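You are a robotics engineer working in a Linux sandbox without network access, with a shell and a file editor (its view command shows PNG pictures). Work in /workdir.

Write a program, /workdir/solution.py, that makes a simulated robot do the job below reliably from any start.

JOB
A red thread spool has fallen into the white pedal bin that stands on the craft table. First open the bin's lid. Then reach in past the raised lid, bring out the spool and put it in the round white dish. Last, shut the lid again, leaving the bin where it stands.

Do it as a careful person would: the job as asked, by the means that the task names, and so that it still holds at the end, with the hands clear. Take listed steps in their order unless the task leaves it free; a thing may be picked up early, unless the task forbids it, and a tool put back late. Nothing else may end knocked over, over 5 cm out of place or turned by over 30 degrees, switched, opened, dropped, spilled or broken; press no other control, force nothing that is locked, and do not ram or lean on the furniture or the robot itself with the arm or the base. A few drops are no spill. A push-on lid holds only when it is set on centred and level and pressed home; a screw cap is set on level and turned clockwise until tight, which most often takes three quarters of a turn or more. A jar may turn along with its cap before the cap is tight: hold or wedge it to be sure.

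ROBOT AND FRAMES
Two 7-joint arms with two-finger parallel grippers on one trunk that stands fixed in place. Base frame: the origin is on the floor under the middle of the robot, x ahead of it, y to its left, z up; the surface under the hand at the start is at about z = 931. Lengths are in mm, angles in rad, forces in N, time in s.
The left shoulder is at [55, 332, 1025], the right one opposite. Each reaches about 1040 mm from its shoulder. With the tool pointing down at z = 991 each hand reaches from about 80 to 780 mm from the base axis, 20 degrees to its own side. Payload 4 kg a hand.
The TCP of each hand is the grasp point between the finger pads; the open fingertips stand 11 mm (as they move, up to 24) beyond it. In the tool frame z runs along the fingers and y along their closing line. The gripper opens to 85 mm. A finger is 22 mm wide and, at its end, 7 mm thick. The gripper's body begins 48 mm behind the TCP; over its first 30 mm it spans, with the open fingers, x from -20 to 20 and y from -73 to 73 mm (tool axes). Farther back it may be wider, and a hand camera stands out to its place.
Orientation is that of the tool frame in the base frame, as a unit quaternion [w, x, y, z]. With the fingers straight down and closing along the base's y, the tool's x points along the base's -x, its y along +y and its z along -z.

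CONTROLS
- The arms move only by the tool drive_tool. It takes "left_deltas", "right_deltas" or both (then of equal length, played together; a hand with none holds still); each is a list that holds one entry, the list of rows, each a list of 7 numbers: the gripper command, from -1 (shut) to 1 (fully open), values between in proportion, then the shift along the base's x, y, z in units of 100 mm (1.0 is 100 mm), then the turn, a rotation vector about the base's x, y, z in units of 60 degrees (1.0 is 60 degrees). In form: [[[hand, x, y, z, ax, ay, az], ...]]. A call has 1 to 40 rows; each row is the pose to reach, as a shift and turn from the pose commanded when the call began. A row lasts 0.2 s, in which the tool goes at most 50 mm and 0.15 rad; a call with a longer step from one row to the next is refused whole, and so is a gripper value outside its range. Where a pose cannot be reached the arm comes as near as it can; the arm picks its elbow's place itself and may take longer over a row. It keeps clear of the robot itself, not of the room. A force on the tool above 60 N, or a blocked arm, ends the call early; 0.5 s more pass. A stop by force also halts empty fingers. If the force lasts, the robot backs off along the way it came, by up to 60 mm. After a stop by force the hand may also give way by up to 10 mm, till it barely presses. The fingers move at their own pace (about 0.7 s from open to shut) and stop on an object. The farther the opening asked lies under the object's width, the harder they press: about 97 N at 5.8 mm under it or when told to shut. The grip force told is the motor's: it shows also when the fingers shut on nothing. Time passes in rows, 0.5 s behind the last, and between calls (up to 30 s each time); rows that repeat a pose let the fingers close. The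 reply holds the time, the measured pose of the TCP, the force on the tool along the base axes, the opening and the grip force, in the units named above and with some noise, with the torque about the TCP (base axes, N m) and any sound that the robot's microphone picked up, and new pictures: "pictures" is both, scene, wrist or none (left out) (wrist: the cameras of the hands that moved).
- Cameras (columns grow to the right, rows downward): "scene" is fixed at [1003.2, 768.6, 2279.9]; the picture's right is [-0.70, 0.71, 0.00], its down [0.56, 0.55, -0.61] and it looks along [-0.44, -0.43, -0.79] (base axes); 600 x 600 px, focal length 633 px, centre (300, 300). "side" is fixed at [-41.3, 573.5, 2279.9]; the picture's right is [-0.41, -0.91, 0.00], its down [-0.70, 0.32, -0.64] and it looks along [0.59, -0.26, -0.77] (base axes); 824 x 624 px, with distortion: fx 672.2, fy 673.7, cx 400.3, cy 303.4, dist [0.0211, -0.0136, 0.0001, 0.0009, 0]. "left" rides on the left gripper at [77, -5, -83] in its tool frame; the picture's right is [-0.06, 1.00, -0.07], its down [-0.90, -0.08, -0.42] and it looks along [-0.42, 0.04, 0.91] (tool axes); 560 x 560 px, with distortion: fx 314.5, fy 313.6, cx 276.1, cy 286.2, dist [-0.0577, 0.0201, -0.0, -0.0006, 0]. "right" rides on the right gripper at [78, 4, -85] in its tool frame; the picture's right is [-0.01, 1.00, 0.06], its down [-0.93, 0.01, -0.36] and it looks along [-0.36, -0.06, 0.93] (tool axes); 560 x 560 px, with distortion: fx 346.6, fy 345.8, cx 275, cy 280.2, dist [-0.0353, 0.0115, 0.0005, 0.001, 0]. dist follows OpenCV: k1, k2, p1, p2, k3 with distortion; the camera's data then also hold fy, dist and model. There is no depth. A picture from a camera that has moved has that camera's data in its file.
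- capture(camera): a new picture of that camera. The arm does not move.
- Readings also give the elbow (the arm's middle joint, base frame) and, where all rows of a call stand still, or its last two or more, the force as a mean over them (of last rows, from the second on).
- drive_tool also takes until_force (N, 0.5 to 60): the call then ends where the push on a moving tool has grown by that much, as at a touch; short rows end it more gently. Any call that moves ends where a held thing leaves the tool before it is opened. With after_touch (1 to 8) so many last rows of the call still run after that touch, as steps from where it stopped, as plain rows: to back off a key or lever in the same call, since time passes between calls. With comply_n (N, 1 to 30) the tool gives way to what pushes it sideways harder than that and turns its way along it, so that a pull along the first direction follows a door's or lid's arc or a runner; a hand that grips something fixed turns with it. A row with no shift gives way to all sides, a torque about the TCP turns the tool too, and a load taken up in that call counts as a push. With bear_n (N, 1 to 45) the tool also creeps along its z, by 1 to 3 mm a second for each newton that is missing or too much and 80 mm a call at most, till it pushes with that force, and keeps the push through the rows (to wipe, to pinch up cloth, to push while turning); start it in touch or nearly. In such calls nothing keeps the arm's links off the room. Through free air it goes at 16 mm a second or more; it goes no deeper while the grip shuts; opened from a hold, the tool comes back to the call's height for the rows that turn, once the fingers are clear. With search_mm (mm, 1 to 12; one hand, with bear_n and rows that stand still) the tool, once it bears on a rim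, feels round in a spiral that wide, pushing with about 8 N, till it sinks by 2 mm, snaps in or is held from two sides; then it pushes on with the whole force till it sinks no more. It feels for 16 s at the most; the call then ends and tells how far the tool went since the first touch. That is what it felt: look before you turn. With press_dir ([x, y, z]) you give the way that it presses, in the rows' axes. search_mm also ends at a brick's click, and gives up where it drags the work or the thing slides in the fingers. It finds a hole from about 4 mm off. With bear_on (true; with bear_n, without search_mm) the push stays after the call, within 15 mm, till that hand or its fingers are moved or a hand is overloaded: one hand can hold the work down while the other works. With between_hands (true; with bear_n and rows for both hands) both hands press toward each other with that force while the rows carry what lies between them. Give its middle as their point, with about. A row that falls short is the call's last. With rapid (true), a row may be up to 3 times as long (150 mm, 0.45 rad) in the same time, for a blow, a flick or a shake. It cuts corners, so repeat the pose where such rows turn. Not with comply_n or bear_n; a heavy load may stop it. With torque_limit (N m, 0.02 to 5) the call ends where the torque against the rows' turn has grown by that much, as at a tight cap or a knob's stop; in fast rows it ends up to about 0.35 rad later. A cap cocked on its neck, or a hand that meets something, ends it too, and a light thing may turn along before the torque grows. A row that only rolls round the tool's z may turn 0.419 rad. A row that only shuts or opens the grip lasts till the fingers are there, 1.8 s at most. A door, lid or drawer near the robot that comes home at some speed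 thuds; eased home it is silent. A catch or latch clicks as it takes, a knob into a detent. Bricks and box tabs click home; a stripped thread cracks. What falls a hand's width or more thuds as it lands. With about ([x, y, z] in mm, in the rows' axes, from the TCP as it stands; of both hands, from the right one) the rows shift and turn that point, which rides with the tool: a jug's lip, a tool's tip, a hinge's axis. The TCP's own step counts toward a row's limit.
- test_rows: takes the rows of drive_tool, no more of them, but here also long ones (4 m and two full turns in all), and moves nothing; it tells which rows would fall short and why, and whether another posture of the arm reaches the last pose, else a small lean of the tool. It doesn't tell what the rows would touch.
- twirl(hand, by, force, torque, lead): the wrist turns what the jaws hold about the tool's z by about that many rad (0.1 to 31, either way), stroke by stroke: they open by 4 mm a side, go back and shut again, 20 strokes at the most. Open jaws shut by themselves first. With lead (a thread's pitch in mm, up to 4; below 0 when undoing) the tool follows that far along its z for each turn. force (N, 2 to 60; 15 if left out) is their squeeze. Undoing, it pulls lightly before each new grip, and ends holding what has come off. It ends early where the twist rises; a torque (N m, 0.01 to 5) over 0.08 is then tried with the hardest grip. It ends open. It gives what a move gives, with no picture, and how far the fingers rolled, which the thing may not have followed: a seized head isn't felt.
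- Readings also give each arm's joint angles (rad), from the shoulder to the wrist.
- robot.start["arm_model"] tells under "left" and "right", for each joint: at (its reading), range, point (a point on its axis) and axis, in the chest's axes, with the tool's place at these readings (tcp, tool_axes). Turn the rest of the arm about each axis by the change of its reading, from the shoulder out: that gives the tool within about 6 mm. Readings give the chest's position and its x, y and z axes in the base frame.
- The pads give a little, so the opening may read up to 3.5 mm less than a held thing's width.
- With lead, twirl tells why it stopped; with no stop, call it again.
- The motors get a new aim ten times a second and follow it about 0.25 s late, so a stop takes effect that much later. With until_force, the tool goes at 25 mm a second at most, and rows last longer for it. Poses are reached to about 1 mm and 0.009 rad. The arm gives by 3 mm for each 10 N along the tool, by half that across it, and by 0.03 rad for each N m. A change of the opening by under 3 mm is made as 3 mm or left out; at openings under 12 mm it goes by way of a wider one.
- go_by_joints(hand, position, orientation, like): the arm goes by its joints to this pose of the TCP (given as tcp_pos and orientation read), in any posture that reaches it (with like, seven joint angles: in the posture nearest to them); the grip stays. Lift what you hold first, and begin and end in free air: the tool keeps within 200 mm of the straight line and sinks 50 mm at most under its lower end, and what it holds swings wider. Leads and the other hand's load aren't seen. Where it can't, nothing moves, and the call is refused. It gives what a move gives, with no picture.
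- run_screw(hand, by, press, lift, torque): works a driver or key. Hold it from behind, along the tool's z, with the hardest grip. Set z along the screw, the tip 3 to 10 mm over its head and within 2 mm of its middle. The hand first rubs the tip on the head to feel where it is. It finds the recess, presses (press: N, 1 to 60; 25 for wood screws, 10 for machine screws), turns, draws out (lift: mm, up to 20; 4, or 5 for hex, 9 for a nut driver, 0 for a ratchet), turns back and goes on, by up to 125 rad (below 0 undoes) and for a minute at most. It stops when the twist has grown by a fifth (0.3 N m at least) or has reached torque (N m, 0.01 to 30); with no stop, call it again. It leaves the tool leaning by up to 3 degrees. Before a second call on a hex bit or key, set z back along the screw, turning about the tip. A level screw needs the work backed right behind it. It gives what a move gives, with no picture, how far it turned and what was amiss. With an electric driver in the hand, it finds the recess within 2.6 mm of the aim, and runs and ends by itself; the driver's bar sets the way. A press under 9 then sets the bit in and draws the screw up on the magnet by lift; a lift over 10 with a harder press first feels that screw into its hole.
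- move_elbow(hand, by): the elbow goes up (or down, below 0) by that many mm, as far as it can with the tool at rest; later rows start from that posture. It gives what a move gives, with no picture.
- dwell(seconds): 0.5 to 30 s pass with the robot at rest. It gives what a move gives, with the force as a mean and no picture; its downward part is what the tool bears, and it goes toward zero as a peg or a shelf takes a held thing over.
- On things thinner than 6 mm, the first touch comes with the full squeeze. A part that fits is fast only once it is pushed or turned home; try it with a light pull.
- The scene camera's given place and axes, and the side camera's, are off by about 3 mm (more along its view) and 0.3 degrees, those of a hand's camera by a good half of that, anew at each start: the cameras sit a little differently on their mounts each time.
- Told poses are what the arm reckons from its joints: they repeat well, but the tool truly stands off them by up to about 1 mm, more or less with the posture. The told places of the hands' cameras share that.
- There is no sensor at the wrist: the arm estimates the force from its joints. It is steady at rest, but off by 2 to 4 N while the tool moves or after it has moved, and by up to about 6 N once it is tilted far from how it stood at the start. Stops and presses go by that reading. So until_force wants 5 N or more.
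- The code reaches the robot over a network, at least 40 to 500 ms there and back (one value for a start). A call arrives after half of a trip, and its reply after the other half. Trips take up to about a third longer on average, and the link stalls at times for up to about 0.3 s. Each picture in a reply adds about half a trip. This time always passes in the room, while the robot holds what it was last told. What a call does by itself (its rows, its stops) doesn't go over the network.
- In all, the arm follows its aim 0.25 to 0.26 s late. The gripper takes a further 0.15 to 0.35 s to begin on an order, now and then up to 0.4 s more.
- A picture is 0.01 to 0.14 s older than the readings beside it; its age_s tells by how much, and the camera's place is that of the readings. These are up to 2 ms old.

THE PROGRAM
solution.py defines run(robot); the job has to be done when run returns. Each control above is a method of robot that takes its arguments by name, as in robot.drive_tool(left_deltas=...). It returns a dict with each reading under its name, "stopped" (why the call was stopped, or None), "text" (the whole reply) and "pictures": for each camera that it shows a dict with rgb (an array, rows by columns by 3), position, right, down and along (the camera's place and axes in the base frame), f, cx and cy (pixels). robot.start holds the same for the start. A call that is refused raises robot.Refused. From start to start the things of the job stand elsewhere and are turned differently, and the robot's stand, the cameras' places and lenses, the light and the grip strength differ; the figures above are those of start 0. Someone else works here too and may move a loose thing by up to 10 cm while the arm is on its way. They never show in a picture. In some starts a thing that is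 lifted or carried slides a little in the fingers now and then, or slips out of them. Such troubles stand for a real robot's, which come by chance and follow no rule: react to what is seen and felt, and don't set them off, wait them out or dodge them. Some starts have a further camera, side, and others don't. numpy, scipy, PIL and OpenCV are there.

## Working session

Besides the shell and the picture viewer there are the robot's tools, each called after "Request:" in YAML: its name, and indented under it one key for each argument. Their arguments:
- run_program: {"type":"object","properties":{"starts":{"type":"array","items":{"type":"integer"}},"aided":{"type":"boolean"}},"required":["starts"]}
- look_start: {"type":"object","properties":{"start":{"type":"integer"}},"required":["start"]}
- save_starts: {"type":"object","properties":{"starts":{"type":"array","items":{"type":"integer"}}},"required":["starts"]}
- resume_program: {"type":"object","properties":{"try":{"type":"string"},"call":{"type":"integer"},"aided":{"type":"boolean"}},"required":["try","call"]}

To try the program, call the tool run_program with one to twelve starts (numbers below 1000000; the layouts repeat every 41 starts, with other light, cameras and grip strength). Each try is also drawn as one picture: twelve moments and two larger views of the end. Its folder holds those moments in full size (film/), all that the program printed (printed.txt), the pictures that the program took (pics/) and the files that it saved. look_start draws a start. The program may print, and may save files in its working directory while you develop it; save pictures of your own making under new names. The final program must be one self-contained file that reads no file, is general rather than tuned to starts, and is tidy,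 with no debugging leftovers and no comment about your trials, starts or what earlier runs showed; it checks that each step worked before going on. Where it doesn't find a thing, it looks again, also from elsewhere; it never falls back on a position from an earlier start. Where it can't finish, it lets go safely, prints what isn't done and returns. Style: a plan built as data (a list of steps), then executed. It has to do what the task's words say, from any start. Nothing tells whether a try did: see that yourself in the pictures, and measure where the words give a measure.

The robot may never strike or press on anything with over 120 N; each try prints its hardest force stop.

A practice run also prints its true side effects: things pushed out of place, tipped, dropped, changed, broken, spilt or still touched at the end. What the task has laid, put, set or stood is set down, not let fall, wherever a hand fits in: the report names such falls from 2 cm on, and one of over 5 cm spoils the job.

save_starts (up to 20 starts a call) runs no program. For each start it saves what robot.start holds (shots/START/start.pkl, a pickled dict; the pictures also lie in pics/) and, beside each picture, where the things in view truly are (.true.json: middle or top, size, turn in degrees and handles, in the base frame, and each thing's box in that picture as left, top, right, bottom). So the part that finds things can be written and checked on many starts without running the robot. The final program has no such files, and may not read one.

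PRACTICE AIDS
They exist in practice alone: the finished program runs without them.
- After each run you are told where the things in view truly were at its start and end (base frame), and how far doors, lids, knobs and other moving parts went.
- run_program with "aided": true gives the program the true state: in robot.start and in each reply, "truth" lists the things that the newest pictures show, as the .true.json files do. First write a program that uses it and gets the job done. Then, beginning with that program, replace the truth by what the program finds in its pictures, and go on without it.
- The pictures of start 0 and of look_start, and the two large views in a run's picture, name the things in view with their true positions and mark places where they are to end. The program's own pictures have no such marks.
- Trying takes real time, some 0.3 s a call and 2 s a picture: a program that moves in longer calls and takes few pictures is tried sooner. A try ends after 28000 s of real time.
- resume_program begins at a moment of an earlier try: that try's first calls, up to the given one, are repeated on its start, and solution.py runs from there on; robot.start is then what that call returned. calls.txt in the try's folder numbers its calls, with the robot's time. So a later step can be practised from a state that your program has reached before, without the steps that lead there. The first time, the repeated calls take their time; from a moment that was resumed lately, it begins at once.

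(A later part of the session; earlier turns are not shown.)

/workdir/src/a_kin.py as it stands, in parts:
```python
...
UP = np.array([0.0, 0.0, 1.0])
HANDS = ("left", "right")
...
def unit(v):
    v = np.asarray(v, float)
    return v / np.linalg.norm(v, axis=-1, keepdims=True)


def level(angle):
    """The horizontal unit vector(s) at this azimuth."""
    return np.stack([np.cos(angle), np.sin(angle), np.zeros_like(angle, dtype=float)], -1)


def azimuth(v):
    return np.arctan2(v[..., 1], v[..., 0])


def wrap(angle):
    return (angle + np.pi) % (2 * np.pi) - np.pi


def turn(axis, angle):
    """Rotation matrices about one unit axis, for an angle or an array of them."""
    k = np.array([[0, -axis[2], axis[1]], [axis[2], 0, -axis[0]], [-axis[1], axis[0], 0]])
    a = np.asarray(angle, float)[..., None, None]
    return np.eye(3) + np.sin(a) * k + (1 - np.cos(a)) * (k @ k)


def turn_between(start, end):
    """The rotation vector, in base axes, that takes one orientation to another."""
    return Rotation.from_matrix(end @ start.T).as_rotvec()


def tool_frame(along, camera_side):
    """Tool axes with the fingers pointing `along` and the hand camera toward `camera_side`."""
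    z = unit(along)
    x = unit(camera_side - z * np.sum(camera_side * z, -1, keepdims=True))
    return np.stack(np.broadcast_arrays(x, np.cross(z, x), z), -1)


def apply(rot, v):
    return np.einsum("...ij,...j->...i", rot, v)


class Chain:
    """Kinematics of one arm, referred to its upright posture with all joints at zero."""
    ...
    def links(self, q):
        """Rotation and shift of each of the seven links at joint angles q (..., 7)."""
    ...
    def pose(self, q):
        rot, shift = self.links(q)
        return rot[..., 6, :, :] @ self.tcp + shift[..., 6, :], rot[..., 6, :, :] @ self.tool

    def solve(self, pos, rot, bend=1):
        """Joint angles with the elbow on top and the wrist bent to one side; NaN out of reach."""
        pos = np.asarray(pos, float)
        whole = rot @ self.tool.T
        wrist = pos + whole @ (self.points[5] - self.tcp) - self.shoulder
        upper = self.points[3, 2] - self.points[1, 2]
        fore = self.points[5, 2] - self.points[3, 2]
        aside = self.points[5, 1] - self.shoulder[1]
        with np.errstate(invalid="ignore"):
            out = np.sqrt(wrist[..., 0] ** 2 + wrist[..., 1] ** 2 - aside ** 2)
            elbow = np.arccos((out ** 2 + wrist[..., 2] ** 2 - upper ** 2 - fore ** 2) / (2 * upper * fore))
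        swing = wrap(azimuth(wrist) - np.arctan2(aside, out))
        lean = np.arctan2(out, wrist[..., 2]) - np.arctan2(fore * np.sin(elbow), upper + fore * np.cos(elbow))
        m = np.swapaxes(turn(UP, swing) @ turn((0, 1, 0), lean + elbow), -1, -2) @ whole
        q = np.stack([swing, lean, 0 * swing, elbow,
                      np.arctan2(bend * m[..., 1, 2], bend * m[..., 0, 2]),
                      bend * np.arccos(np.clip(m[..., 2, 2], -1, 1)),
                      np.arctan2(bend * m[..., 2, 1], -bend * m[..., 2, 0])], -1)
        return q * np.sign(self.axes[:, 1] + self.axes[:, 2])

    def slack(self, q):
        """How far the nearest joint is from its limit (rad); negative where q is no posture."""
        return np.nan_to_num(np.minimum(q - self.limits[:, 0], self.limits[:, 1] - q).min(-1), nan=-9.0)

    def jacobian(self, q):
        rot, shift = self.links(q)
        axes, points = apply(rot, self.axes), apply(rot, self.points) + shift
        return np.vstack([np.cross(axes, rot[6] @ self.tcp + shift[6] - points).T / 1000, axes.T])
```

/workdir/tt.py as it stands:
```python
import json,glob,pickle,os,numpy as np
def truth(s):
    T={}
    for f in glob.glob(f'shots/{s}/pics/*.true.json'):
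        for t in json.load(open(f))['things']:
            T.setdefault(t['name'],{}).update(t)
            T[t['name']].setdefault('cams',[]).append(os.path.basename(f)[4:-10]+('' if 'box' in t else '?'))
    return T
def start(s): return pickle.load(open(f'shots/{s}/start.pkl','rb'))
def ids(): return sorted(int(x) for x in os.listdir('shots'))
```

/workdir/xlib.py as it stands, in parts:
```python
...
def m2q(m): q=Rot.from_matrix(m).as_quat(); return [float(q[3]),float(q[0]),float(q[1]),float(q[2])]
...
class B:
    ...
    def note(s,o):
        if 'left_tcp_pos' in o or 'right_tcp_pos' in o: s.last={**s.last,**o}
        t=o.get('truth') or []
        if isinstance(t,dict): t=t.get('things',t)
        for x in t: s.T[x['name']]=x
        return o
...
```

```bash
cd /workdir
python3 - <<'E'
s=open('src/a_kin.py').read()
s=s.replace('def solve(self, pos, rot, bend=1):','def solve(self, pos, rot):').replace('with the elbow on top and the wrist bent to one side; NaN out of reach','that give this tool pose with the elbow on top; NaN where it is out of reach')
s=s.replace('-bend * ','-').replace('bend * ','')
open('src/a_kin.py','w').write(s)
E
cat > src/c_plan.py <<'E'


# ---------------------------------------------------------------- the bin, the arm's body, the room

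LID_OPEN = np.radians(94)     # the hinge's stop
LID_PUSHED = np.radians(92)   # how far the finger takes the lid: past its balance, short of the stop


class Bin:
    """The pedal bin. Its parts are laid out in proportion to its radius and height."""

    def __init__(self, x, y, radius, foot, top, facing):
        self.params = np.array([x, y, radius, foot, top, facing], float)
        self.radius, self.foot, self.top, self.facing = radius, foot, top, facing
        self.height = top - foot
        self.floor = foot + 0.068 * self.height
        self.mouth = np.array([x, y, top], float)
        front = level(facing)
        self.axes = np.column_stack([front, np.cross(UP, front), UP])
        self.hinge = self.mouth - radius * front + 4 * UP
        self.tab_end, self.tab_half = 2.19 * radius, 0.31 * radius

    def axis_at(self, z):
        return self.mouth + np.multiply.outer(np.asarray(z) - self.top, UP)

    def lid_axes(self, angle):
        """Columns: from the hinge to the tab, along the hinge, out of the lid's top."""
        return self.axes @ turn((0, -1, 0), angle)

    def distance(self, points, lid, hollow):
        r = self.radius
        p = (points - self.mouth) @ self.axes
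        out = np.hypot(p[..., 0], p[..., 1]) - 0.955 * r
        wall = outside((np.abs(out) if hollow else out) - 0.03 * r, p[..., 2])
        pedal = outside(np.abs(p[..., 0] - 1.2 * r) - 0.22 * r, np.abs(p[..., 1]) - 0.4 * r,
                        p[..., 2] + 0.86 * self.height)
        hinge = outside(np.abs(p[..., 0] + 0.98 * r) - 0.07 * r, np.abs(p[..., 1]) - 0.3 * r,
                        np.abs(p[..., 2] + 15) - 25)
        p = (points - self.hinge) @ self.lid_axes(lid)
        out = np.hypot(p[..., 0] - r, p[..., 1]) - 0.98 * r
        cover = outside(out, np.maximum(-2 - p[..., 2], p[..., 2] - np.clip(10 - 0.7 * out, 10, 32)))
        tab = outside(np.abs(p[..., 0] - 2.05 * r) - 0.14 * r, np.abs(p[..., 1]) - self.tab_half,
                      np.abs(p[..., 2] - 2) - 3)
        return np.minimum.reduce([wall, pedal, hinge, cover, tab])


def outside(*excess):
    """Signed distance from a solid, given by how much a point exceeds each of its bounds."""
    return np.sqrt(sum(np.maximum(e, 0) ** 2 for e in excess)) + np.minimum(np.maximum.reduce(excess), 0)


def fingertip(opening):
    """How far the fingertips stand beyond the TCP at this opening."""
    return np.sqrt(57 ** 2 - (opening / 2 - 5) ** 2) - 32.5


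class Body:
    """An arm with its hand, as a set of balls."""

    def __init__(self, chain, camera, opening, fingers=True, load=None):
        shoulder, elbow, wrist = chain.points[[1, 3, 5]]
        balls = [(2, shoulder + t * (elbow - shoulder), 58) for t in (0.5, 0.65, 0.8)] + [(3, elbow, 68)]
        balls += [(3, elbow + t * (wrist - elbow), r) for t, r in ((0.2, 57), (0.33, 48), (0.44, 42), (0.52, 38))]
        balls += [(3, elbow + t * (wrist - elbow), 36) for t in np.linspace(0.58, 1, 10)]
        balls += [(4, wrist + side * chain.axes[5], 38) for side in (-22, 22)]
        hand = [((0, 0, z), 38) for z in np.linspace(-285, -122, 8)]
        hand += [((-38, 0, -108), 19), ((-38, 0, -92), 19), ((55, 0, -110), 10), (camera, 21)]
        hand += [((60, y, -149), 19) for y in (-34, 0, 34)]
        for side in (-1, 1):
            hand += [((0, side * 18, -76), 27), ((0, side * (50 + 0.12 * opening), -70 - 0.15 * opening), 18)]
            if fingers:
                hand += [((0, side * (opening / 2 + 18), -24 - 0.15 * opening), 20)]
                hand += [((x, side * (opening / 2 + 4), fingertip(opening) - z), 4.5)
                         for x in (-7, 7) for z in (4, 18)]
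        if load is not None:
            hand.append(load)
        balls += [(6, chain.tcp + chain.tool @ np.array(c, float), r) for c, r in hand]
        self.chain = chain
        self.link, self.centres, self.radii = (np.array(column) for column in zip(*balls))

    def place(self, q):
        rot, shift = self.chain.links(q)
        return np.concatenate([self.centres[self.link == i] @ np.swapaxes(rot[..., i, :, :], -1, -2)
                               + shift[..., i, None, :] for i in np.unique(self.link)], -2)


class Space:
    """The room as one arm has to mind it, and the ways through it."""

    def __init__(self, body, bin_, lid, others, hollow=False, clutter=0.0):
        self.body, self.chain, self.bin, self.lid = body, body.chain, bin_, lid
        self.others, self.hollow, self.clutter = others, hollow, clutter
        self.bounds = self.chain.limits + [0.12, -0.12]
        self.bounds[3, 0], self.bounds[5, 0] = 0.3, 0.4

    def gaps(self, q, lid=None):
        """The free distance round each ball of the arm."""
        p = self.body.place(q)
        table = outside(p[..., 2] - self.bin.foot - self.clutter, 120 - p[..., 0])
        mast = np.hypot(p[..., 0], p[..., 1]) - np.where(p[..., 2] > 1600, 150, 70)
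        plate = outside(p[..., 0] - 150, np.abs(p[..., 1]) - 450, p[..., 2] - 780)
        gap = np.minimum.reduce([self.bin.distance(p, self.lid if lid is None else lid, self.hollow),
                                 table, mast, plate])
        centres, radii = self.others
        apart = np.sum(p * p, -1)[..., None] - 2 * p @ centres.T + np.sum(centres * centres, -1)
        return np.minimum(gap, (np.sqrt(np.abs(apart)) - radii).min(-1)) - self.body.radii

    def allows(self, q):
        with np.errstate(invalid="ignore"):
            return np.all((q >= self.bounds[:, 0]) & (q <= self.bounds[:, 1]), -1)

    def choose(self, pos, rot, cost, enough):
        """Of many tool poses, the one with most room for its cost: (index, posture, room), or None."""
        q = self.chain.solve(pos, rot)
        usable = np.flatnonzero(self.allows(q))
        if not len(usable):
            return None
        room = self.gaps(q[usable]).min(-1)
        best = np.argmax(np.minimum(room, enough) - np.broadcast_to(cost, len(q))[usable])
        return usable[best], q[usable[best]], room[best]

    def smooth(self, corners, enough):
        """A path of postures through the corners, bent away from everything nearer than `enough`."""
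        corners = np.array(corners)
        along = np.append(0, np.cumsum(np.linalg.norm(np.diff(corners, axis=0), axis=1) + 1e-6))
        count = int(np.clip(along[-1] / 0.1, 16, 36))
        path = np.column_stack([np.interp(np.linspace(0, along[-1], count), along, c) for c in corners.T])
        scale = np.array([500, 500, 400, 400, 250, 300, 110.0])
        free = [0, 1, 3, 4, 5, 6]
        nudges = np.vstack([np.zeros(7), np.diag(0.2 / scale)[free]])[:, None]

        def cost(x):
            path[1:-1, free] = x.reshape(-1, 6) / scale[free]
            near = np.maximum(1 - self.gaps(path[1:-1] + nudges) / enough, 0)
            crowding = 4000 * np.sum(near ** 3, -1)
            steps = np.diff(path, axis=0) * scale
            slope = (crowding[1:] - crowding[0]).T / 0.2 + 2 * (steps[:-1] - steps[1:])[:, free]
            return crowding[0].sum() + np.sum(steps ** 2), slope.ravel()

        bounds = np.tile(self.bounds[free] * scale[free, None], (count - 2, 1))
        result = optimize.minimize(cost, (path * scale)[1:-1, free].ravel(), jac=True, method="L-BFGS-B",
                                   bounds=bounds, options={"maxiter": 60, "ftol": 1e-4})
        path[1:-1, free] = result.x.reshape(-1, 6) / scale[free]
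        return path

    def rehearse(self, q, pos, rot, lid=None):
        """The room at each tool pose when the robot follows them from q with the least joint motion."""
        postures = []
        for p, r in zip(pos, rot):
            for share in (0.34, 0.5, 1.0, 1.0):
                now_p, now_r = self.chain.pose(q)
                j = self.chain.jacobian(q)
                error = np.append((p - now_p) / 1000, turn_between(now_r, r))
                q = q + share * j.T @ np.linalg.solve(j @ j.T + 1e-5 * np.eye(6), error)
            postures.append(q)
        postures = np.array(postures)
        return np.where(self.chain.slack(postures) > 0.02, self.gaps(postures, lid).min(-1), -np.inf)

    def route(self, start, goal, enough=45.0, through=None):
        """Tool poses that lead clear from one posture to another, or None."""
        least = min(self.gaps(np.array([start, goal])).min() - 3, 0.3 * enough)
        detours = [through] if through is not None else [[]] + [
            [np.array([q[0], lean, 0, elbow, q[4], q[5], q[6]]) for q in (start, goal)]
            for lean, elbow in ((-0.1, 1.0), (-0.5, 1.7))]
        for corners in detours:
            path = self.smooth([start, *corners, goal], enough)
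            pos, rot = self.chain.pose(ndimage.zoom(path, (2, 1), order=1))
            if self.rehearse(start, pos, rot).min() >= least:
                return pos, rot
        return None


def grid(*values):
    return [g.ravel() for g in np.meshgrid(*values, indexing="ij")]


def tab_hold(bin_, skew, pitch, flip, opening):
    """Tool pose, in the lid's axes, with the tab lying on one finger and the other finger over it.

    `skew` turns the hand from the tab's front edge to a side edge, `pitch` from the lid's plane to
    its underside. Also gives the play that the tab has between the fingers.
    """
    z = np.stack([-np.cos(pitch) * np.cos(skew), np.cos(pitch) * np.sin(skew), np.sin(pitch)], -1)
    y = unit(UP - z * z[..., 2:])
    x = np.cross(y, z)
    reach_in = 15 - 11 * np.abs(x[..., 0]) + np.minimum(opening * y[..., 0], 0)
    tip = np.stack([bin_.tab_end - reach_in, (24 - bin_.tab_half) * np.sin(skew), 0 * skew], -1)
    across, back = grid((-11, 0, 11), np.arange(0, 37, 4.0))
    upper = tip[..., None, :] + across[:, None] * x[..., None, :] - back[:, None] * z[..., None, :]
    lower = upper - (opening[..., None] * y)[..., None, :]

    def over_tab(p):
        on_tab = (p[..., 0] < bin_.tab_end + 1) & (np.abs(p[..., 1]) < bin_.tab_half + 1)
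        return on_tab | (np.hypot(p[..., 0] - bin_.radius, p[..., 1]) < bin_.radius)

    rise = -1 - np.where(over_tab(lower), lower[..., 2], -1e3).max(-1)
    play = np.where(over_tab(upper), upper[..., 2], 1e3).min(-1) + rise - 5
    pos = tip + rise[..., None] * UP - opening[..., None] / 2 * y - fingertip(opening)[..., None] * z
    return pos, np.stack([flip[..., None] * x, flip[..., None] * y, z], -1), play


class Swing:
    """A way for the hand to go along with the lid, with the tab loosely between its fingers."""

    def __init__(self, skew_shut, skew_open, pitch_open, flip, opening):
        self.style = [np.asarray(v, float)[..., None] for v in (skew_shut, skew_open, pitch_open, flip, opening)]
        self.opening = opening

    def poses(self, bin_, angles, back=0.0):
        """Tool poses at these lid angles, drawn `back` mm out along the fingers."""
        skew_shut, skew_open, pitch_open, flip, opening = self.style
        share = np.clip(np.asarray(angles) / LID_PUSHED, 0, 1)
        pos, rot, _ = tab_hold(bin_, skew_shut + share * (skew_open - skew_shut), share * pitch_open, flip, opening)
        axes = bin_.lid_axes(angles)
        return bin_.hinge + apply(axes, pos - np.asarray(back)[..., None] * rot[..., 2]), axes @ rot


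LID_CLEARED = np.radians(-2.5)   # the lower finger hangs this far under the shut lid's tab
TAB_STANDOFF = 55.0


def plan_swings(space, count=4):
    """The best ways for this arm to take the lid through its whole arc."""
    bin_ = space.bin
    skews = np.radians(np.arange(-90, 91, 15))
    shut, wide, pitch, flip = grid(skews[1:-1], skews, np.radians(np.arange(0, 66, 8)), (-1, 1))
    openings = np.arange(36, 85, 4.0)
    play = tab_hold(bin_, *np.broadcast_arrays(wide[:, None], pitch[:, None], flip[:, None], openings))[2]
    pick = np.argmin(np.abs(play - 30), 1)
    styles = np.column_stack([shut, wide, pitch, flip, openings[pick]])
    styles = styles[np.abs(play[np.arange(len(pick)), pick] - 30) < 18]
    angles = np.concatenate([[LID_CLEARED], np.linspace(LID_CLEARED, LID_PUSHED, 12), [LID_PUSHED]])
    back = np.where(np.isin(np.arange(14), (0, 13)), TAB_STANDOFF, 0.0)
    q = space.chain.solve(*Swing(*styles.T).poses(bin_, angles, back))
    strides = np.abs(np.diff(np.nan_to_num(q), axis=1)).max(-1)
    usable = space.allows(q).all(-1) & (strides.max(-1) < 0.6)
    styles, q, strides = styles[usable], q[usable], strides[usable]
    room = space.gaps(q, np.maximum(angles, 0)).min((-1, -2))
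    cost = (12 * styles[:, 2] ** 2 + 4 * np.abs(styles[:, 0] - styles[:, 1]) + 2 * strides.sum(-1)
            - np.minimum(room, 20) - 15 * np.minimum(space.chain.slack(q).min(-1), 0.5)
            - 15 * np.minimum(q[..., 5].min(-1), 0.8))
    return [Swing(*styles[i]) for i in np.argsort(cost) if room[i] > 6][:count]
E
cat > off.py <<'E'
import os
os.environ['OMP_NUM_THREADS']=os.environ['OPENBLAS_NUM_THREADS']='1'
import glob,time,json
for _f in sorted(glob.glob('src/*.py')): exec(compile(open(_f).read(),_f,'exec'))
from tt import truth,start,ids
np.set_printoptions(suppress=True,precision=2,linewidth=170)
def tbin(s):
    T=truth(s); l=T['pedal bin lid']; pv=np.array(l['pivot']); h=np.array(l['handles'][0]); fa=azimuth(h-pv)
    if 'pedal bin' in T:
        b=T['pedal bin']; return Bin(*b['centre'][:2],b['size'][0]/2,*b['foot_top_z'],fa)
    R=np.linalg.norm((h-pv)[:2])/2.095; c=pv+R*level(fa)
    return Bin(c[0],c[1],R,T['white sorting dish']['foot_top_z'][0]-1.5,pv[2]-4,fa)
def chains(S): return {h:Chain(S['arm_model'][h],np.array(S['chest position'])) for h in HANDS}
def load(f):
    d=json.load(open(f+'.json')); d['rgb']=cv2.imread(f+'.png')[:,:,::-1]; return d
E
cat > t1.py <<'E'
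from off import *
for s in range(30):
    S=start(s);C=chains(S);b=tbin(s)
    h=min(HANDS,key=lambda h:np.linalg.norm(C[h].shoulder-b.mouth)); c=C[h]
    far=(np.array([[0,0,0.]]),np.array([1.]))
    t=time.time()
    sp=Space(Body(c,(84,0,-96),50,False),b,0,far); sw=plan_swings(sp); t=time.time()-t
    st=np.array(sw[0].style).ravel() if sw else np.zeros(5)
    sp=Space(Body(c,(84,0,-96),46),b,LID_OPEN,far,True)
    u=level(azimuth(b.mouth-c.shoulder))
    tilt,z,off=grid(np.radians(np.arange(0,24,.5)),np.arange(0,110,1.),(-6,-3,0,3,6))
    rot=tool_frame(np.outer(np.sin(tilt),u)-np.outer(np.cos(tilt),UP),u)
    pos=b.axis_at(b.foot+z)+np.outer(off,u)-23.7*rot[:,:,2]
    q=c.solve(pos,rot); ok=sp.allows(q); g=np.where(ok,sp.gaps(np.nan_to_num(q)).min(-1),-99)
    i=np.argmin(np.where(g>0,z,999))
    print(s,h,np.degrees(st[:3]),st[3:],'%.1fs'%t,'H',b.height,'R',b.radius,'d %.0f'%np.linalg.norm((b.mouth-c.shoulder)[:2]),'lowest tip',z[i],'tilt %.1f'%np.degrees(tilt[i]),'spool top ~%.0f'%(.193*b.height))
E
python3 t1.py
```

```text
0 left [0. 0. 0.] [0. 0.] 0.2s H 378.0 R 140.5 d 513 lowest tip 48.0 tilt 0.0 spool top ~73
1 left [ 0. 75. 24.] [-1. 52.] 0.1s H 352.0 R 137.5 d 568 lowest tip 0.0 tilt 0.0 spool top ~68
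2 left [45. 60. 24.] [-1. 52.] 0.2s H 342.0 R 126.0 d 552 lowest tip 0.0 tilt 0.0 spool top ~66
3 right [60. 75. 40.] [ 1. 72.] 0.1s H 340.0 R 125.0 d 626 lowest tip 0.0 tilt 0.0 spool top ~66
4 left [45. 90.  0.] [-1. 36.] 0.2s H 355.0 R 125.0 d 647 lowest tip 64.0 tilt 11.0 spool top ~69
5 left [15. 45. 16.] [-1. 44.] 0.2s H 299.0 R 118.0 d 543 lowest tip 0.0 tilt 0.0 spool top ~58
6 left [30. 45. 24.] [-1. 52.] 0.2s H 333.0 R 118.0 d 555 lowest tip 0.0 tilt 0.0 spool top ~64
7 left [45. 60. 16.] [-1. 44.] 0.2s H 345.0 R 123.5 d 561 lowest tip 0.0 tilt 0.0 spool top ~67
8 left [30. 60. 24.] [-1. 52.] 0.1s H 350.0 R 122.5 d 539 lowest tip 0.0 tilt 0.0 spool top ~68
9 right [-60. -75.  32.] [-1. 56.] 0.1s H 298.0 R 115.0 d 614 lowest tip 0.0 tilt 0.0 spool top ~58
10 left [45. 60. 24.] [-1. 52.] 0.1s H 343.0 R 126.5 d 548 lowest tip 0.0 tilt 0.0 spool top ~66
11 left [45. 75. 16.] [-1. 44.] 0.1s H 360.0 R 129.0 d 531 lowest tip 36.0 tilt 0.0 spool top ~69
12 left [45. 45. 16.] [-1. 44.] 0.2s H 321.0 R 111.5 d 567 lowest tip 0.0 tilt 0.0 spool top ~62
13 left [0. 0. 0.] [0. 0.] 0.1s H 362.0 R 130.5 d 524 lowest tip 62.0 tilt 3.0 spool top ~70
14 right [60. 75. 40.] [ 1. 72.] 0.2s H 309.0 R 114.5 d 638 lowest tip 0.0 tilt 0.0 spool top ~60
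15 left [15. 60. 16.] [-1. 44.] 0.1s H 329.0 R 129.5 d 501 lowest tip 0.0 tilt 0.0 spool top ~63
16 left [0. 0. 0.] [0. 0.] 0.1s H 374.0 R 133.5 d 457 lowest tip 31.0 tilt 0.0 spool top ~72
17 left [15. 75.  8.] [-1. 40.] 0.2s H 365.0 R 118.0 d 550 lowest tip 24.0 tilt 0.0 spool top ~70
18 right [0. 0. 0.] [0. 0.] 0.1s H 348.0 R 124.0 d 688 lowest tip 41.0 tilt 6.5 spool top ~67
19 left [15. 90. 16.] [-1. 44.] 0.1s H 345.0 R 122.0 d 576 lowest tip 33.0 tilt 1.5 spool top ~67
20 left [0. 0. 0.] [0. 0.] 0.1s H 374.0 R 137.5 d 524 lowest tip 46.0 tilt 0.0 spool top ~72
21 left [30. 90. 32.] [-1. 60.] 0.1s H 387.0 R 128.5 d 492 lowest tip 80.0 tilt 2.5 spool top ~75
22 right [0. 0. 0.] [0. 0.] 0.1s H 376.0 R 126.5 d 652 lowest tip 78.0 tilt 7.5 spool top ~73
23 left [ 0. 60. 32.] [-1. 60.] 0.1s H 328.0 R 136.5 d 507 lowest tip 0.0 tilt 0.0 spool top ~63
24 left [0. 0. 0.] [0. 0.] 0.1s H 371.0 R 138.5 d 560 lowest tip 71.0 tilt 4.5 spool top ~72
25 left [15. 45. 24.] [-1. 52.] 0.1s H 303.0 R 125.5 d 619 lowest tip 0.0 tilt 0.0 spool top ~58
26 left [0. 0. 0.] [0. 0.] 0.1s H 369.0 R 124.5 d 526 lowest tip 75.0 tilt 5.5 spool top ~71
27 left [15. 45. 16.] [-1. 44.] 0.2s H 295.0 R 115.5 d 576 lowest tip 0.0 tilt 0.0 spool top ~57
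28 left [ 0. 30. 40.] [-1. 68.] 0.1s H 325.0 R 113.5 d 559 lowest tip 0.0 tilt 0.0 spool top ~63
29 left [30. 45. 16.] [-1. 44.] 0.1s H 314.5 R 123.52535826577564 d 505 lowest tip 0.0 tilt 0.0 spool top ~61
```

```bash
cd /workdir; cat > t2.py <<'E'
from off import *
for s in (0,13,16,18,20,22,24,26):
    S=start(s);C=chains(S);b=tbin(s)
    h=min(HANDS,key=lambda h:np.linalg.norm(C[h].shoulder-b.mouth)); c=C[h]
    sp=Space(Body(c,(84,0,-96),50,False),b,0,(np.array([[0,0,0.]]),np.array([1.])))
    sk=np.radians(np.arange(-90,106,15))
    print(s,h,'natural skew %.0f'%np.degrees(wrap(b.facing+np.pi-azimuth(b.mouth-c.shoulder))))
    q=c.solve(*Swing(sk,sk,0*sk,0*sk-1,0*sk+50).poses(b,np.array([0.])))[:,0]
    print('  shut q5',q[:,4],'\n       q6',q[:,5],'\n       q4',q[:,3])
    for hh in HANDS:
      r=[]
      for k in sk:
        pi=np.radians(np.arange(0,89,4))
        q=C[hh].solve(*Swing(0*pi+k,0*pi+k,pi,0*pi+1,0*pi+70).poses(b,np.array([LID_PUSHED])))[:,0]
        ok=(q[:,3]>.3)&(q[:,5]<1.92); r.append(int(round(np.degrees(pi[ok].min()))) if ok.any() else -1)
      print('  open min pitch',hh,r)
E
python3 t2.py
```

```text
0 left natural skew 34
  shut q5 [  nan  1.95  1.59  1.45  1.42  1.44  1.5   1.58  1.65  1.89 -1.64 -1.57 -1.49 -1.43] 
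       q6 [ nan 2.56 2.46 2.29 2.12 1.94 1.76 1.55 1.22 0.17 1.19 1.58 1.79 1.95] 
       q4 [ nan 0.36 0.8  1.13 1.42 1.69 1.92 2.11 2.24 2.3  2.26 2.15 1.99 1.79]
  open min pitch left [-1, 84, 84, 84, 84, 84, 80, 80, 80, 80, 72, 60, 36, 20]
  open min pitch right [-1, -1, -1, -1, -1, -1, -1, -1, -1, -1, -1, -1, -1, -1]
13 left natural skew 4
  shut q5 [ 1.59  1.5   1.49  1.51  1.55  1.58  1.47 -1.54 -1.58 -1.54 -1.5  -1.48 -1.51 -1.61] 
       q6 [2.37 2.22 2.06 1.89 1.68 1.39 0.63 0.98 1.51 1.76 1.94 2.11 2.26 2.41] 
       q4 [1.   1.27 1.52 1.74 1.92 2.06 2.13 2.12 2.03 1.89 1.7  1.48 1.23 0.96]
  open min pitch left [-1, -1, 84, 84, 84, 84, 84, 84, 84, 84, 84, -1, -1, -1]
  open min pitch right [-1, -1, -1, -1, -1, -1, -1, -1, -1, -1, -1, -1, -1, -1]
16 left natural skew 21
  shut q5 [ 1.51  1.39  1.34  1.34  1.37  1.43  1.5   1.54 -2.07 -1.53 -1.46 -1.4  -1.35 -1.32] 
       q6 [2.65 2.51 2.36 2.22 2.08 1.96 1.83 1.77 3.   1.89 1.94 2.03 2.13 2.24] 
       q4 [0.92 1.14 1.37 1.59 1.8  2.   2.16 2.26 2.3  2.26 2.16 2.01 1.84 1.64]
  open min pitch left [64, 68, 72, 72, 76, 72, 72, 72, 72, 68, 60, 52, 36, 20]
  open min pitch right [-1, -1, -1, -1, -1, -1, -1, -1, -1, -1, -1, -1, -1, -1]
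18 right natural skew 14
  shut q5 [  nan -1.51 -1.44 -1.49 -1.63 -1.86 -2.27 -3.02  2.41  1.94  1.68  1.52  1.44  1.46] 
       q6 [ nan 2.16 1.94 1.71 1.49 1.25 0.96 0.75 0.9  1.19 1.44 1.66 1.87 2.09] 
       q4 [ nan 0.67 1.14 1.5  1.8  2.06 2.24 2.33 2.29 2.13 1.9  1.62 1.29 0.89]
  open min pitch left [-1, -1, -1, -1, -1, -1, -1, -1, -1, -1, -1, -1, 16, 0]
  open min pitch right [-1, -1, 76, 76, 76, 76, 76, 76, 76, 72, 68, 64, 56, -1]
20 left natural skew 28
  shut q5 [  nan  1.67  1.48  1.41  1.42  1.47  1.55  1.63  1.71 -1.69 -1.61 -1.52 -1.45 -1.4 ] 
       q6 [ nan 2.52 2.37 2.19 2.02 1.84 1.63 1.37 0.76 0.79 1.43 1.7  1.87 2.03] 
       q4 [ nan 0.67 1.01 1.31 1.58 1.83 2.04 2.2  2.3  2.3  2.22 2.07 1.88 1.66]
  open min pitch left [-1, 84, 80, 80, 80, 80, 80, 80, 76, 76, 68, 60, 40, 24]
  open min pitch right [-1, -1, -1, -1, -1, -1, -1, -1, -1, -1, -1, -1, -1, -1]
22 right natural skew -18
  shut q5 [-1.48 -1.54 -1.66 -1.85 -2.34  2.44  1.9   1.68  1.56  1.49  1.51  1.7    nan   nan] 
       q6 [1.86 1.64 1.38 1.04 0.56 0.52 0.98 1.34 1.61 1.84 2.06 2.24  nan  nan] 
       q4 [1.37 1.67 1.91 2.1  2.2  2.2  2.09 1.9  1.64 1.34 0.97 0.42  nan  nan]
  open min pitch left [-1, -1, -1, -1, -1, -1, -1, -1, -1, -1, -1, -1, -1, -1]
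  open min pitch right [-1, -1, 84, 84, 84, 84, 84, 84, 84, 84, 88, -1, -1, -1]
24 left natural skew 20
  shut q5 [  nan  1.69  1.54  1.49  1.51  1.56  1.62  1.65 -1.63 -1.62 -1.57 -1.52 -1.48 -1.49] 
       q6 [ nan 2.38 2.22 2.04 1.85 1.63 1.32 0.79 0.37 1.2  1.56 1.79 1.98 2.15] 
       q4 [ nan 0.71 1.07 1.37 1.63 1.86 2.03 2.14 2.17 2.1  1.97 1.78 1.56 1.3 ]
  open min pitch left [-1, -1, -1, -1, 88, 88, 88, 88, 88, -1, -1, -1, -1, -1]
  open min pitch right [-1, -1, -1, -1, -1, -1, -1, -1, -1, -1, -1, -1, -1, -1]
26 left natural skew 29
  shut q5 [  nan   nan  1.74  1.59  1.53  1.54  1.57  1.59  1.48 -1.46 -1.58 -1.56 -1.53 -1.52] 
       q6 [ nan  nan 2.34 2.19 2.01 1.82 1.58 1.28 0.66 0.64 1.32 1.63 1.84 2.02] 
       q4 [ nan  nan 0.71 1.07 1.36 1.61 1.82 1.97 2.06 2.06 1.99 1.85 1.67 1.44]
  open min pitch left [-1, -1, 88, 88, 88, 88, 84, 88, 88, 88, -1, -1, -1, -1]
  open min pitch right [-1, -1, -1, -1, -1, -1, -1, -1, -1, -1, -1, -1, -1, -1]
```

```bash
cd /workdir; python3 - <<'E'
s=open('src/c_plan.py').read()
s=s[:s.index('def tab_hold')]
s=s.replace("""        cover = outside(out, np.maximum(-2 - p[..., 2], p[..., 2] - np.clip(10 - 0.7 * out, 10, 32)))""","""        cover = outside(out, np.maximum(-2 - p[..., 2], p[..., 2] - dome(-out)))""")
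s=s.replace('''def outside(*excess):''','''def dome(inset):
    """Height of the lid's top over the hinge, this far in from its rim."""
    return np.clip(9 + 0.7 * inset, 9, 32)


def outside(*excess):''')
s+='''def ramp(x, low, high):
    return np.clip((x - low) / (high - low), 0, 1)


LID_CLEARED = np.radians(-2.5)   # the lower finger hangs this far under the shut lid's tab
LID_STANDOFF = 50.0              # the fingers come to the lid and leave it along their own length


class Swing:
    """A way for the hand to go along with the lid, which lies loosely between its fingers.

    The hand begins at the tab, turned from its front edge to a side edge by `skew`. Where the raised
    tab would be out of reach, it moves on by `slide` round the lid's rim as the lid rises. It ends
    turned by `skew_open` against the edge and by `pitch` toward the lid's underside.
    """

    def __init__(self, skew, slide, skew_open, pitch, flip, opening):
        self.style = [np.asarray(v, float)[..., None] for v in (skew, slide, skew_open, pitch, flip, opening)]
        self.opening = opening

    def hold(self, bin_, angles):
        """Tool pose in the lid's axes with the lid on the lower finger, and its play under the upper."""
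        skew, slide, skew_open, pitch, flip, opening = self.style
        r = bin_.radius
        on_rim = ramp(angles, 0.25, 0.55) * (slide != 0)
        bearing = slide * ramp(angles, 0.4, 1.3)
        skew = bearing + skew + (skew_open - skew) * ramp(angles, 0.1, 1.5)
        pitch = pitch * ramp(angles, 0.1, LID_PUSHED)
        z = np.stack([-np.cos(pitch) * np.cos(skew), np.cos(pitch) * np.sin(skew), np.sin(pitch)], -1)
        y = unit(UP - z * z[..., 2:])
        x = np.cross(y, z)
        outward = level(-bearing)
        span = r * (1.19 - 0.21 * on_rim) - 15 - 3 * on_rim + 11 * np.abs(np.sum(x * outward, -1))
        tip = [r, 0, 0] + span[..., None] * outward
        tip[..., 1] += (1 - on_rim) * (24 - bin_.tab_half) * np.sin(skew)
        across, back = grid((-11, 0, 11), np.arange(0, 37, 4.0))
        upper = tip[..., None, :] + across[:, None] * x[..., None, :] - back[:, None] * z[..., None, :]
        lower = upper - (opening[..., None] * y)[..., None, :]

        def top(p):
            inset = 0.98 * r - np.hypot(p[..., 0] - r, p[..., 1])
            on_tab = (p[..., 0] < bin_.tab_end + 1) & (np.abs(p[..., 1]) < bin_.tab_half + 1)
            return np.where(inset > -1, dome(inset), np.where(on_tab, 5, -1e3))

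        rise = -2 - np.where(top(lower) > 0, lower[..., 2], -1e3).max(-1)
        pos = tip + rise[..., None] * UP - opening[..., None] / 2 * y - fingertip(opening)[..., None] * z
        rot = np.stack([flip[..., None] * x, flip[..., None] * y, z], -1)
        return pos, rot, (upper[..., 2] - top(upper)).min(-1) + rise

    def poses(self, bin_, angles, back=0.0):
        """Tool poses at these lid angles, drawn `back` mm out along the fingers."""
        pos, rot, _ = self.hold(bin_, np.asarray(angles))
        axes = bin_.lid_axes(angles)
        return bin_.hinge + apply(axes, pos - np.asarray(back)[..., None] * rot[..., 2]), axes @ rot


def plan_swings(space, count=6):
    """The best ways for this arm to take the lid through its whole arc."""
    bin_ = space.bin
    ends = np.radians(grid((-100, -80, -60, -40, 0, 40, 60, 80, 100), np.arange(-90, 91, 15), np.arange(0, 57, 8))).T
    ends = ends[(ends[:, 0] == 0) | (np.abs(ends[:, 1]) < 0.8)]
    openings = np.arange(36, 85, 4.0)
    play = Swing(0, *ends.T[..., None], 1, openings).hold(bin_, np.array([LID_PUSHED]))[2][..., 0]
    ends = np.column_stack([ends, openings[np.argmin(np.abs(play - 28), 1)]])[play.max(1) > 16]
    skew, flip, end = grid(np.radians(np.arange(-75, 76, 15)), (-1, 1), np.arange(len(ends)))
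    styles = np.column_stack([skew, ends[end, :3], flip, ends[end, 3]])
    angles = np.concatenate([[LID_CLEARED], np.linspace(LID_CLEARED, LID_PUSHED, 14), [LID_PUSHED]])
    back = np.concatenate([[LID_STANDOFF], np.zeros(14), [LID_STANDOFF]])
    for part in ([1, -2], slice(None)):
        q = space.chain.solve(*Swing(*styles.T).poses(bin_, angles[part], back[part]))
        usable = space.allows(q).all(-1)
        styles, q = styles[usable], q[usable]
    strides = np.abs(np.diff(q, axis=1)).max(-1)
    room = space.gaps(q, np.maximum(angles, 0)).min((-1, -2))
    play = Swing(*styles.T).hold(bin_, angles)[2].min(-1)
    cost = (12 * styles[:, 3] ** 2 + 3 * np.abs(styles[:, 1]) + 3 * np.abs(styles[:, 0] - styles[:, 2])
            + 2 * strides.sum(-1) - np.minimum(room, 20)
            - 25 * np.minimum(space.chain.slack(q).min(-1), 0.45) - 15 * np.minimum(q[..., 5].min(-1), 0.8))
    return [Swing(*styles[i]) for i in np.argsort(cost)
            if room[i] > 6 and play[i] > 10 and strides[i].max() < 0.7][:count]
'''
open('src/c_plan.py','w').write(s)
E
cat > t2.py <<'E'
from off import *
for s in range(30):
    S=start(s);C=chains(S);b=tbin(s)
    h=min(HANDS,key=lambda h:np.linalg.norm(C[h].shoulder-b.mouth)); c=C[h]
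    far=(np.array([[0,0,0.]]),np.array([1.]))
    t=time.time()
    sp=Space(Body(c,(84,0,-96),70,False),b,0,far); sw=plan_swings(sp); t=time.time()-t
    if not sw: print(s,'none'); continue
    st=np.array(sw[0].style).ravel(); a=np.linspace(LID_CLEARED,LID_PUSHED,30); r=[]
    for w in sw:
        P,R=w.poses(b,a); q=c.solve(P,R)
        r.append(min(sp.rehearse(q[0],P,R,np.maximum(a,0)).min(),sp.rehearse(q[-1],P[::-1],R[::-1],np.maximum(a,0)[::-1]).min()))
    q=c.solve(*sw[0].poses(b,a))
    print(s,h[0],np.degrees(st[:4]),st[4:],'%.1fs'%t,np.round(r),q[0],q[-1])
E
python3 t2.py
```

```text
0 l [75. 60. 30. 16.] [ 1. 52.] 0.3s [23. 25. 23. 20. 29. 16.] [-1.3  -0.27  0.    2.2  -1.58  1.58  0.4 ] [-1.28  0.61  0.    0.46 -1.55  1.55 -2.1 ]
1 l [15. 60. 15.  8.] [-1. 52.] 0.2s [-106. -110. -110. -115. -115. -116.] [ 1.1   0.22 -0.    2.2   1.66  1.55 -0.84] [-0.7   0.65  0.    0.51 -1.3   1.61  1.16]
2 l [45.  0. 60. 24.] [-1. 48.] 0.2s [  32.   24.   36. -127. -129. -126.] [ 0.75  0.23 -0.    2.08  1.73  1.45 -0.73] [-0.56  0.23  0.    0.62 -0.25  1.23  0.41]
3 r [60. 60. 45. 24.] [ 1. 56.] 0.2s [26. 21. 26. 21. 26. 23.] [ 1.    0.38 -0.    2.21  1.69  1.53 -1.06] [ 0.92  0.94 -0.    0.7   1.8   1.47  1.62]
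4 l [45.  0. 90.  0.] [-1. 36.] 0.2s [27. 28. 24. 22. 29. 27.] [ 1.12  0.4  -0.    1.48  1.67  1.38 -0.29] [-0.22  0.32  0.    0.69 -1.06  0.92  0.8 ]
5 l [15.  0. 45. 16.] [-1. 44.] 0.2s [ -inf   33.  -inf   27.   23. -113.] [ 1.04  0.59 -0.    2.21  1.56  1.62 -1.21] [-0.4   0.43  0.    0.63 -0.55  1.46  0.91]
6 l [30.  0. 45. 24.] [-1. 48.] 0.2s [  33. -107.   28.  -inf -113.   25.] [ 0.98  0.41 -0.    2.16  1.68  1.55 -0.98] [-0.29  0.36  0.    0.55 -0.24  1.41  0.6 ]
7 l [45.  0. 60. 16.] [-1. 44.] 0.2s [  36.   32. -106.   24. -105.   23.] [ 0.93  0.31 -0.    1.97  1.69  1.48 -0.69] [-0.43  0.25  0.    0.58 -0.37  1.31  0.43]
8 l [30. 40. 30.  0.] [-1. 52.] 0.2s [-121.  -97. -121. -104. -102.  -inf] [ 0.94  0.15 -0.    2.23  1.71  1.49 -0.8 ] [-0.89  0.49  0.    0.64 -1.22  1.63  1.09]
9 r [-60.   0. -75.  32.] [-1. 56.] 0.2s [20. 28. 22. 23. 25. 28.] [-0.57  0.55  0.    2.16 -1.58  1.59  1.18] [-0.29  0.76  0.    0.55 -1.25  1.34 -1.8 ]
10 l [45.  0. 60. 24.] [-1. 48.] 0.2s [  32.   32. -104. -105. -100. -103.] [ 0.96  0.17 -0.    2.18  1.77  1.41 -0.77] [-0.4   0.26  0.    0.58 -0.34  1.27  0.48]
11 l [45.  0. 75. 24.] [-1. 48.] 0.2s [ -62.  -76. -115. -120. -123. -102.] [ 0.96  0.05 -0.    1.98  1.67  1.44 -0.44] [-0.54  0.19  0.    0.59 -0.49  1.12  0.42]
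12 l [45.  0. 45. 16.] [-1. 44.] 0.2s [38. 44. 34. 28. 48. 42.] [ 0.92  0.5  -0.    2.04  1.73  1.5  -0.95] [-0.24  0.26  0.    0.77 -0.14  1.32  0.39]
13 l [45. 80. 30. 48.] [ 1. 84.] 0.1s [7. 7. 7.] [-1.78 -0.15  0.    1.91 -1.57  1.73  0.22] [-1.35  0.5   0.    0.87 -1.71  1.18 -2.  ]
14 r [45. 60. 45. 32.] [ 1. 64.] 0.2s [22. 23. 25. 22. 25. 25.] [ 0.83  0.51 -0.    2.21  1.75  1.52 -1.18] [ 0.67  1.03 -0.    0.67  1.79  1.47  1.59]
15 l [15.  0. 60.  8.] [-1. 40.] 0.1s [-107. -107. -118. -108.  -81. -108.] [ 1.05  0.43 -0.    2.2   1.43  1.7  -1.05] [-0.77  0.47  0.    0.47 -0.96  1.63  0.91]
16 none
17 l [30. 40. 30.  8.] [-1. 52.] 0.2s [-104.   22.  -84.   25. -125. -134.] [ 0.81  0.06 -0.    2.19  1.76  1.41 -0.68] [-0.91  0.43  0.    0.67 -1.14  1.51  1.04]
18 r [60. 80. 15. 40.] [ 1. 72.] 0.1s [18. 17. 18. 17. 17. 18.] [ 0.9   0.34 -0.    1.91  1.7   1.44 -0.73] [ 0.83  0.88 -0.    0.56  1.56  1.13  1.78]
19 l [30. 40. 45.  8.] [-1. 52.] 0.2s [-57. -58. -57.  22.  20.  25.] [ 0.96 -0.04 -0.    2.1   1.79  1.25 -0.5 ] [-0.68  0.54  0.    0.55 -1.39  1.43  1.04]
20 l [60. 60. 45.  8.] [ 1. 52.] 0.2s [28. 26. 24. 26. 20. 23.] [-1.18 -0.36  0.    2.28 -1.64  1.44  0.39] [-1.09  0.85  0.    0.32 -1.86  1.59 -2.06]
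21 l [45. 40. 45.  8.] [-1. 52.] 0.1s [-81. -94. -77. -90. -71. -93.] [ 0.78 -0.3  -0.    2.07  1.65  1.34 -0.19] [-1.32  0.36  0.    0.57 -1.41  1.51  0.89]
22 r [-60. -80. -45.  32.] [-1. 64.] 0.1s [21. 23. 22. 23. 23. 22.] [-0.42  0.11  0.    1.94 -1.69  1.39  0.53] [-0.32  0.79  0.    0.88 -2.14  1.22 -1.64]
23 l [ 0.  0. 75. 16.] [-1. 44.] 0.1s [-103. -107. -104. -110. -113. -112.] [ 1.08  0.3  -0.    2.19  1.41  1.75 -0.93] [-0.76  0.57  0.    0.39 -1.21  1.53  0.95]
24 l [45. 80. 45. 24.] [ 1. 56.] 0.1s [23. 19. 21. 24. 18. 20.] [-1.34 -0.39  0.    2.17 -1.68  1.21  0.26] [-1.23  0.69  0.    0.9  -2.12  1.39 -1.76]
25 l [15.  0. 45. 24.] [-1. 48.] 0.2s [33. 27. 42. 19. 36. 23.] [ 0.88  0.68 -0.    1.96  1.64  1.58 -1.06] [-0.29  0.57  0.    0.41 -0.32  1.37  0.7 ]
26 l [60. 60. 45. 24.] [ 1. 56.] 0.1s [26. 29. 21. 26. 23. 21.] [-1.23 -0.38  0.    2.04 -1.62  1.31  0.14] [-1.22  0.47  0.    0.82 -1.74  1.32 -1.96]
27 l [15.  0. 45. 16.] [-1. 44.] 0.2s [38. 33. 34. 23. 24. 48.] [ 0.9   0.64 -0.    2.12  1.62  1.6  -1.18] [-0.42  0.49  0.    0.59 -0.52  1.42  0.87]
28 l [ 0.  0. 30. 40.] [-1. 64.] 0.2s [  23.  -inf  -inf  -inf  -inf -117.] [ 0.72  0.48 -0.    2.21  1.6   1.61 -1.12] [-0.35  0.4   0.    0.71 -0.05  1.22  0.87]
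29 l [30.  0. 45. 16.] [-1. 44.] 0.1s [-111. -105. -129.   33.  -inf  -inf] [ 0.93  0.51 -0.    2.27  1.54  1.62 -1.19] [-0.65  0.26  0.    0.79 -0.46  1.41  0.78]
```

```bash
cd /workdir; cat > t1.py <<'E'
from off import *
S=start(9); c=chains(S)['right']
Q=np.linspace([-0.127,-0.049,0.009,1.51,-0.789,1.744,1.595],[0.121,0.42,0,2.145,-1.88,1.824,2.549],7)
print(np.round(c.pose(Q)[0]))
sp=Space(Body(c,(84,0,-96),85),tbin(9),0,(np.array([[0,0,0.]]),np.array([1.])))
print(sp.gaps(Q).min(-1))
E
python3 t1.py
cat xlib.py src/a_kin.py > solution.py; cat >> solution.py <<'E'
def run(robot):
    b=B(robot); S=robot.start
    C={h:Chain(S['arm_model'][h],np.array(S['chest position'])) for h in HANDS}
    def gj(h,q):
        q=np.array(q,float); p,R=C[h].pose(q); q0=np.array(b.last[h+'_joint angles']); P=C[h].pose(np.linspace(q0,q,21))[0]
        dev=np.linalg.norm(P-np.linspace(P[0],P[-1],21),axis=1).max(); sink=min(P[0,2],P[-1,2])-P[:,2].min()
        for k in range(2):
          try:
            o=b.note(robot.go_by_joints(hand=h,position=[float(x) for x in p],orientation=m2q(R),like=[float(x) for x in q]))
            print('ok',o['time'],np.round(q,2),np.round(o[h+'_joint angles']-q,2),round(dev),round(sink)); return o
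          except robot.Refused as e:
            print('refused',np.round(q,2),np.round(p),round(dev),round(sink),e)
    h='left'
    gj(h,[0,-.1,0,1.5,0,1.5,1.5])
    for q in ([-1.3,-.27,0,2.2,-1.58,1.58,.4],[-1.18,-.36,0,2.28,-1.64,1.44,.39],[-1.78,-.15,0,1.91,-1.57,1.73,.22],[-1.28,.61,0,.46,-1.55,1.55,-2.1],[-1.2,.3,0,.9,-1,1.4,-1],[-1.09,.85,0,.32,-1.86,1.59,-2.06],[-.3,0,0,1.5,0,1.2,0],[.75,.23,0,2.08,1.73,1.45,-.73],[1.1,.22,0,2.2,1.66,1.55,-.84],[1.05,.43,0,2.2,1.43,1.7,-1.05],[1.05,.3,0,2.2,1.43,1.9,-1.05],[1.05,.3,.5,2.2,1.43,1.9,-1.05],[0,.2,0,1.3,0,1.5,0],[0,.2,0,1.3,0,1.8,0],[0,.2,0,1.3,0,1.9,0],[0,.7,0,.35,0,1.9,0]): gj(h,q)
E
```

```text
[[ 349. -150. 1260.]
 [ 338. -102. 1255.]
 [ 332.  -65. 1259.]
 [ 335.  -36. 1268.]
 [ 348.  -17. 1274.]
 [ 371.   -5. 1273.]
 [ 400.   -0. 1260.]]
[197.   205.99 214.67 195.21 147.47 115.15  90.93]
```

Request:
run_program:
  starts: [9]
  aided: true

```text
start 9: the program ran to its end; ended at 48 s after 19 calls; force stops 0; side effects: none; picture: runs/012_start9/film.png
truly, at the start (base frame, mm): pedal bin lid middle [666.0, -236.0, 1102.0], turned to -0.0 degrees (shut 0.0, open 94.0); white sorting dish middle [707.0, -560.0, 805.0], turned 104.0 degrees; pedal middle [529.0, -230.0, 822.0], turned to -0.0 degrees (shut 0.0, open 6.0); pedal bin middle [667.0, -236.0, 937.0], turned -93.0 degrees
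truly, at the end (base frame, mm): pedal bin lid middle [666.0, -236.0, 1102.0], turned to -0.0 degrees (shut 0.0, open 94.0); white sorting dish middle [707.0, -560.0, 805.0], turned 104.0 degrees; pedal middle [529.0, -230.0, 822.0], turned to -0.0 degrees (shut 0.0, open 6.0); pedal bin middle [667.0, -236.0, 937.0], turned -93.0 degrees
truly, parts that move: pedal bin lid turns from 0 (shut) to 94 (open) degrees: -0 at the start, -0 to -0 on the way, -0 at the end; pedal turns from 0 (shut) to 6 (open) degrees: -0 at the start, -0 to -0 on the way, -0 at the end
ok 5.7 [ 0.  -0.1  0.   1.5  0.   1.5  1.5] [ 0.04 -0.    0.03  0.    0.   -0.   -0.01] 68 0
ok 11.1 [-1.3  -0.27  0.    2.2  -1.58  1.58  0.4 ] [ 0.04 -0.    0.03 -0.    0.   -0.02  0.  ] 114 27
ok 12.4 [-1.18 -0.36  0.    2.28 -1.64  1.44  0.39] [-0.01  0.   -0.01  0.01 -0.01  0.01  0.01] 1 0
ok 14.8 [-1.78 -0.15  0.    1.91 -1.57  1.73  0.22] [ 0.08  0.    0.06  0.    0.   -0.01  0.  ] 21 0
refused [-1.28  0.61  0.    0.46 -1.55  1.55 -2.1 ] [ 508.  744. 1518.] 47 0 it found no way there; nothing moved
refused [-1.28  0.61  0.    0.46 -1.55  1.55 -2.1 ] [ 508.  744. 1518.] 47 0 it found no way there; nothing moved
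ok 19.7 [-1.2  0.3  0.   0.9 -1.   1.4 -1. ] [ 0.01 -0.    0.02  0.   -0.    0.    0.  ] 22 6
refused [-1.09  0.85  0.    0.32 -1.86  1.59 -2.06] [ 585.  694. 1504.] 34 0 it found no way there; nothing moved
refused [-1.09  0.85  0.    0.32 -1.86  1.59 -2.06] [ 585.  694. 1504.] 34 0 it found no way there; nothing moved
ok 24.0 [-0.3  0.   0.   1.5  0.   1.2  0. ] [-0.15  0.   -0.15 -0.    0.   -0.    0.  ] 53 0
ok 29.9 [ 0.75  0.23  0.    2.08  1.73  1.45 -0.73] [-0.05  0.01 -0.06 -0.    0.    0.02  0.  ] 144 68
ok 31.7 [ 1.1   0.22  0.    2.2   1.66  1.55 -0.84] [-0.03  0.   -0.03 -0.    0.    0.    0.  ] 6 0
ok 33.3 [ 1.05  0.43  0.    2.2   1.43  1.7  -1.05] [ 0.01 -0.    0.01  0.01  0.01 -0.   -0.01] 6 0
ok 34.8 [ 1.05  0.3   0.    2.2   1.43  1.9  -1.05] [ 0.04 -0.    0.04  0.   -0.   -0.01 -0.  ] 3 0
ok 36.9 [ 1.05  0.3   0.5   2.2   1.43  1.9  -1.05] [-0.02 -0.   -0.02  0.01  0.    0.01 -0.01] 10 0
ok 41.9 [0.  0.2 0.  1.3 0.  1.5 0. ] [ 0.01  0.    0.02 -0.   -0.    0.    0.  ] 139 56
ok 43.7 [0.  0.2 0.  1.3 0.  1.8 0. ] [ 0.01  0.    0.02  0.   -0.    0.    0.  ] 3 3
ok 44.9 [0.  0.2 0.  1.3 0.  1.9 0. ] [ 0.01 -0.    0.02  0.    0.   -0.    0.  ] 0 0
ok 48.2 [0.   0.7  0.   0.35 0.   1.9  0.  ] [ 0.01  0.01  0.04 -0.01 -0.03  0.01  0.01] 15 0
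```

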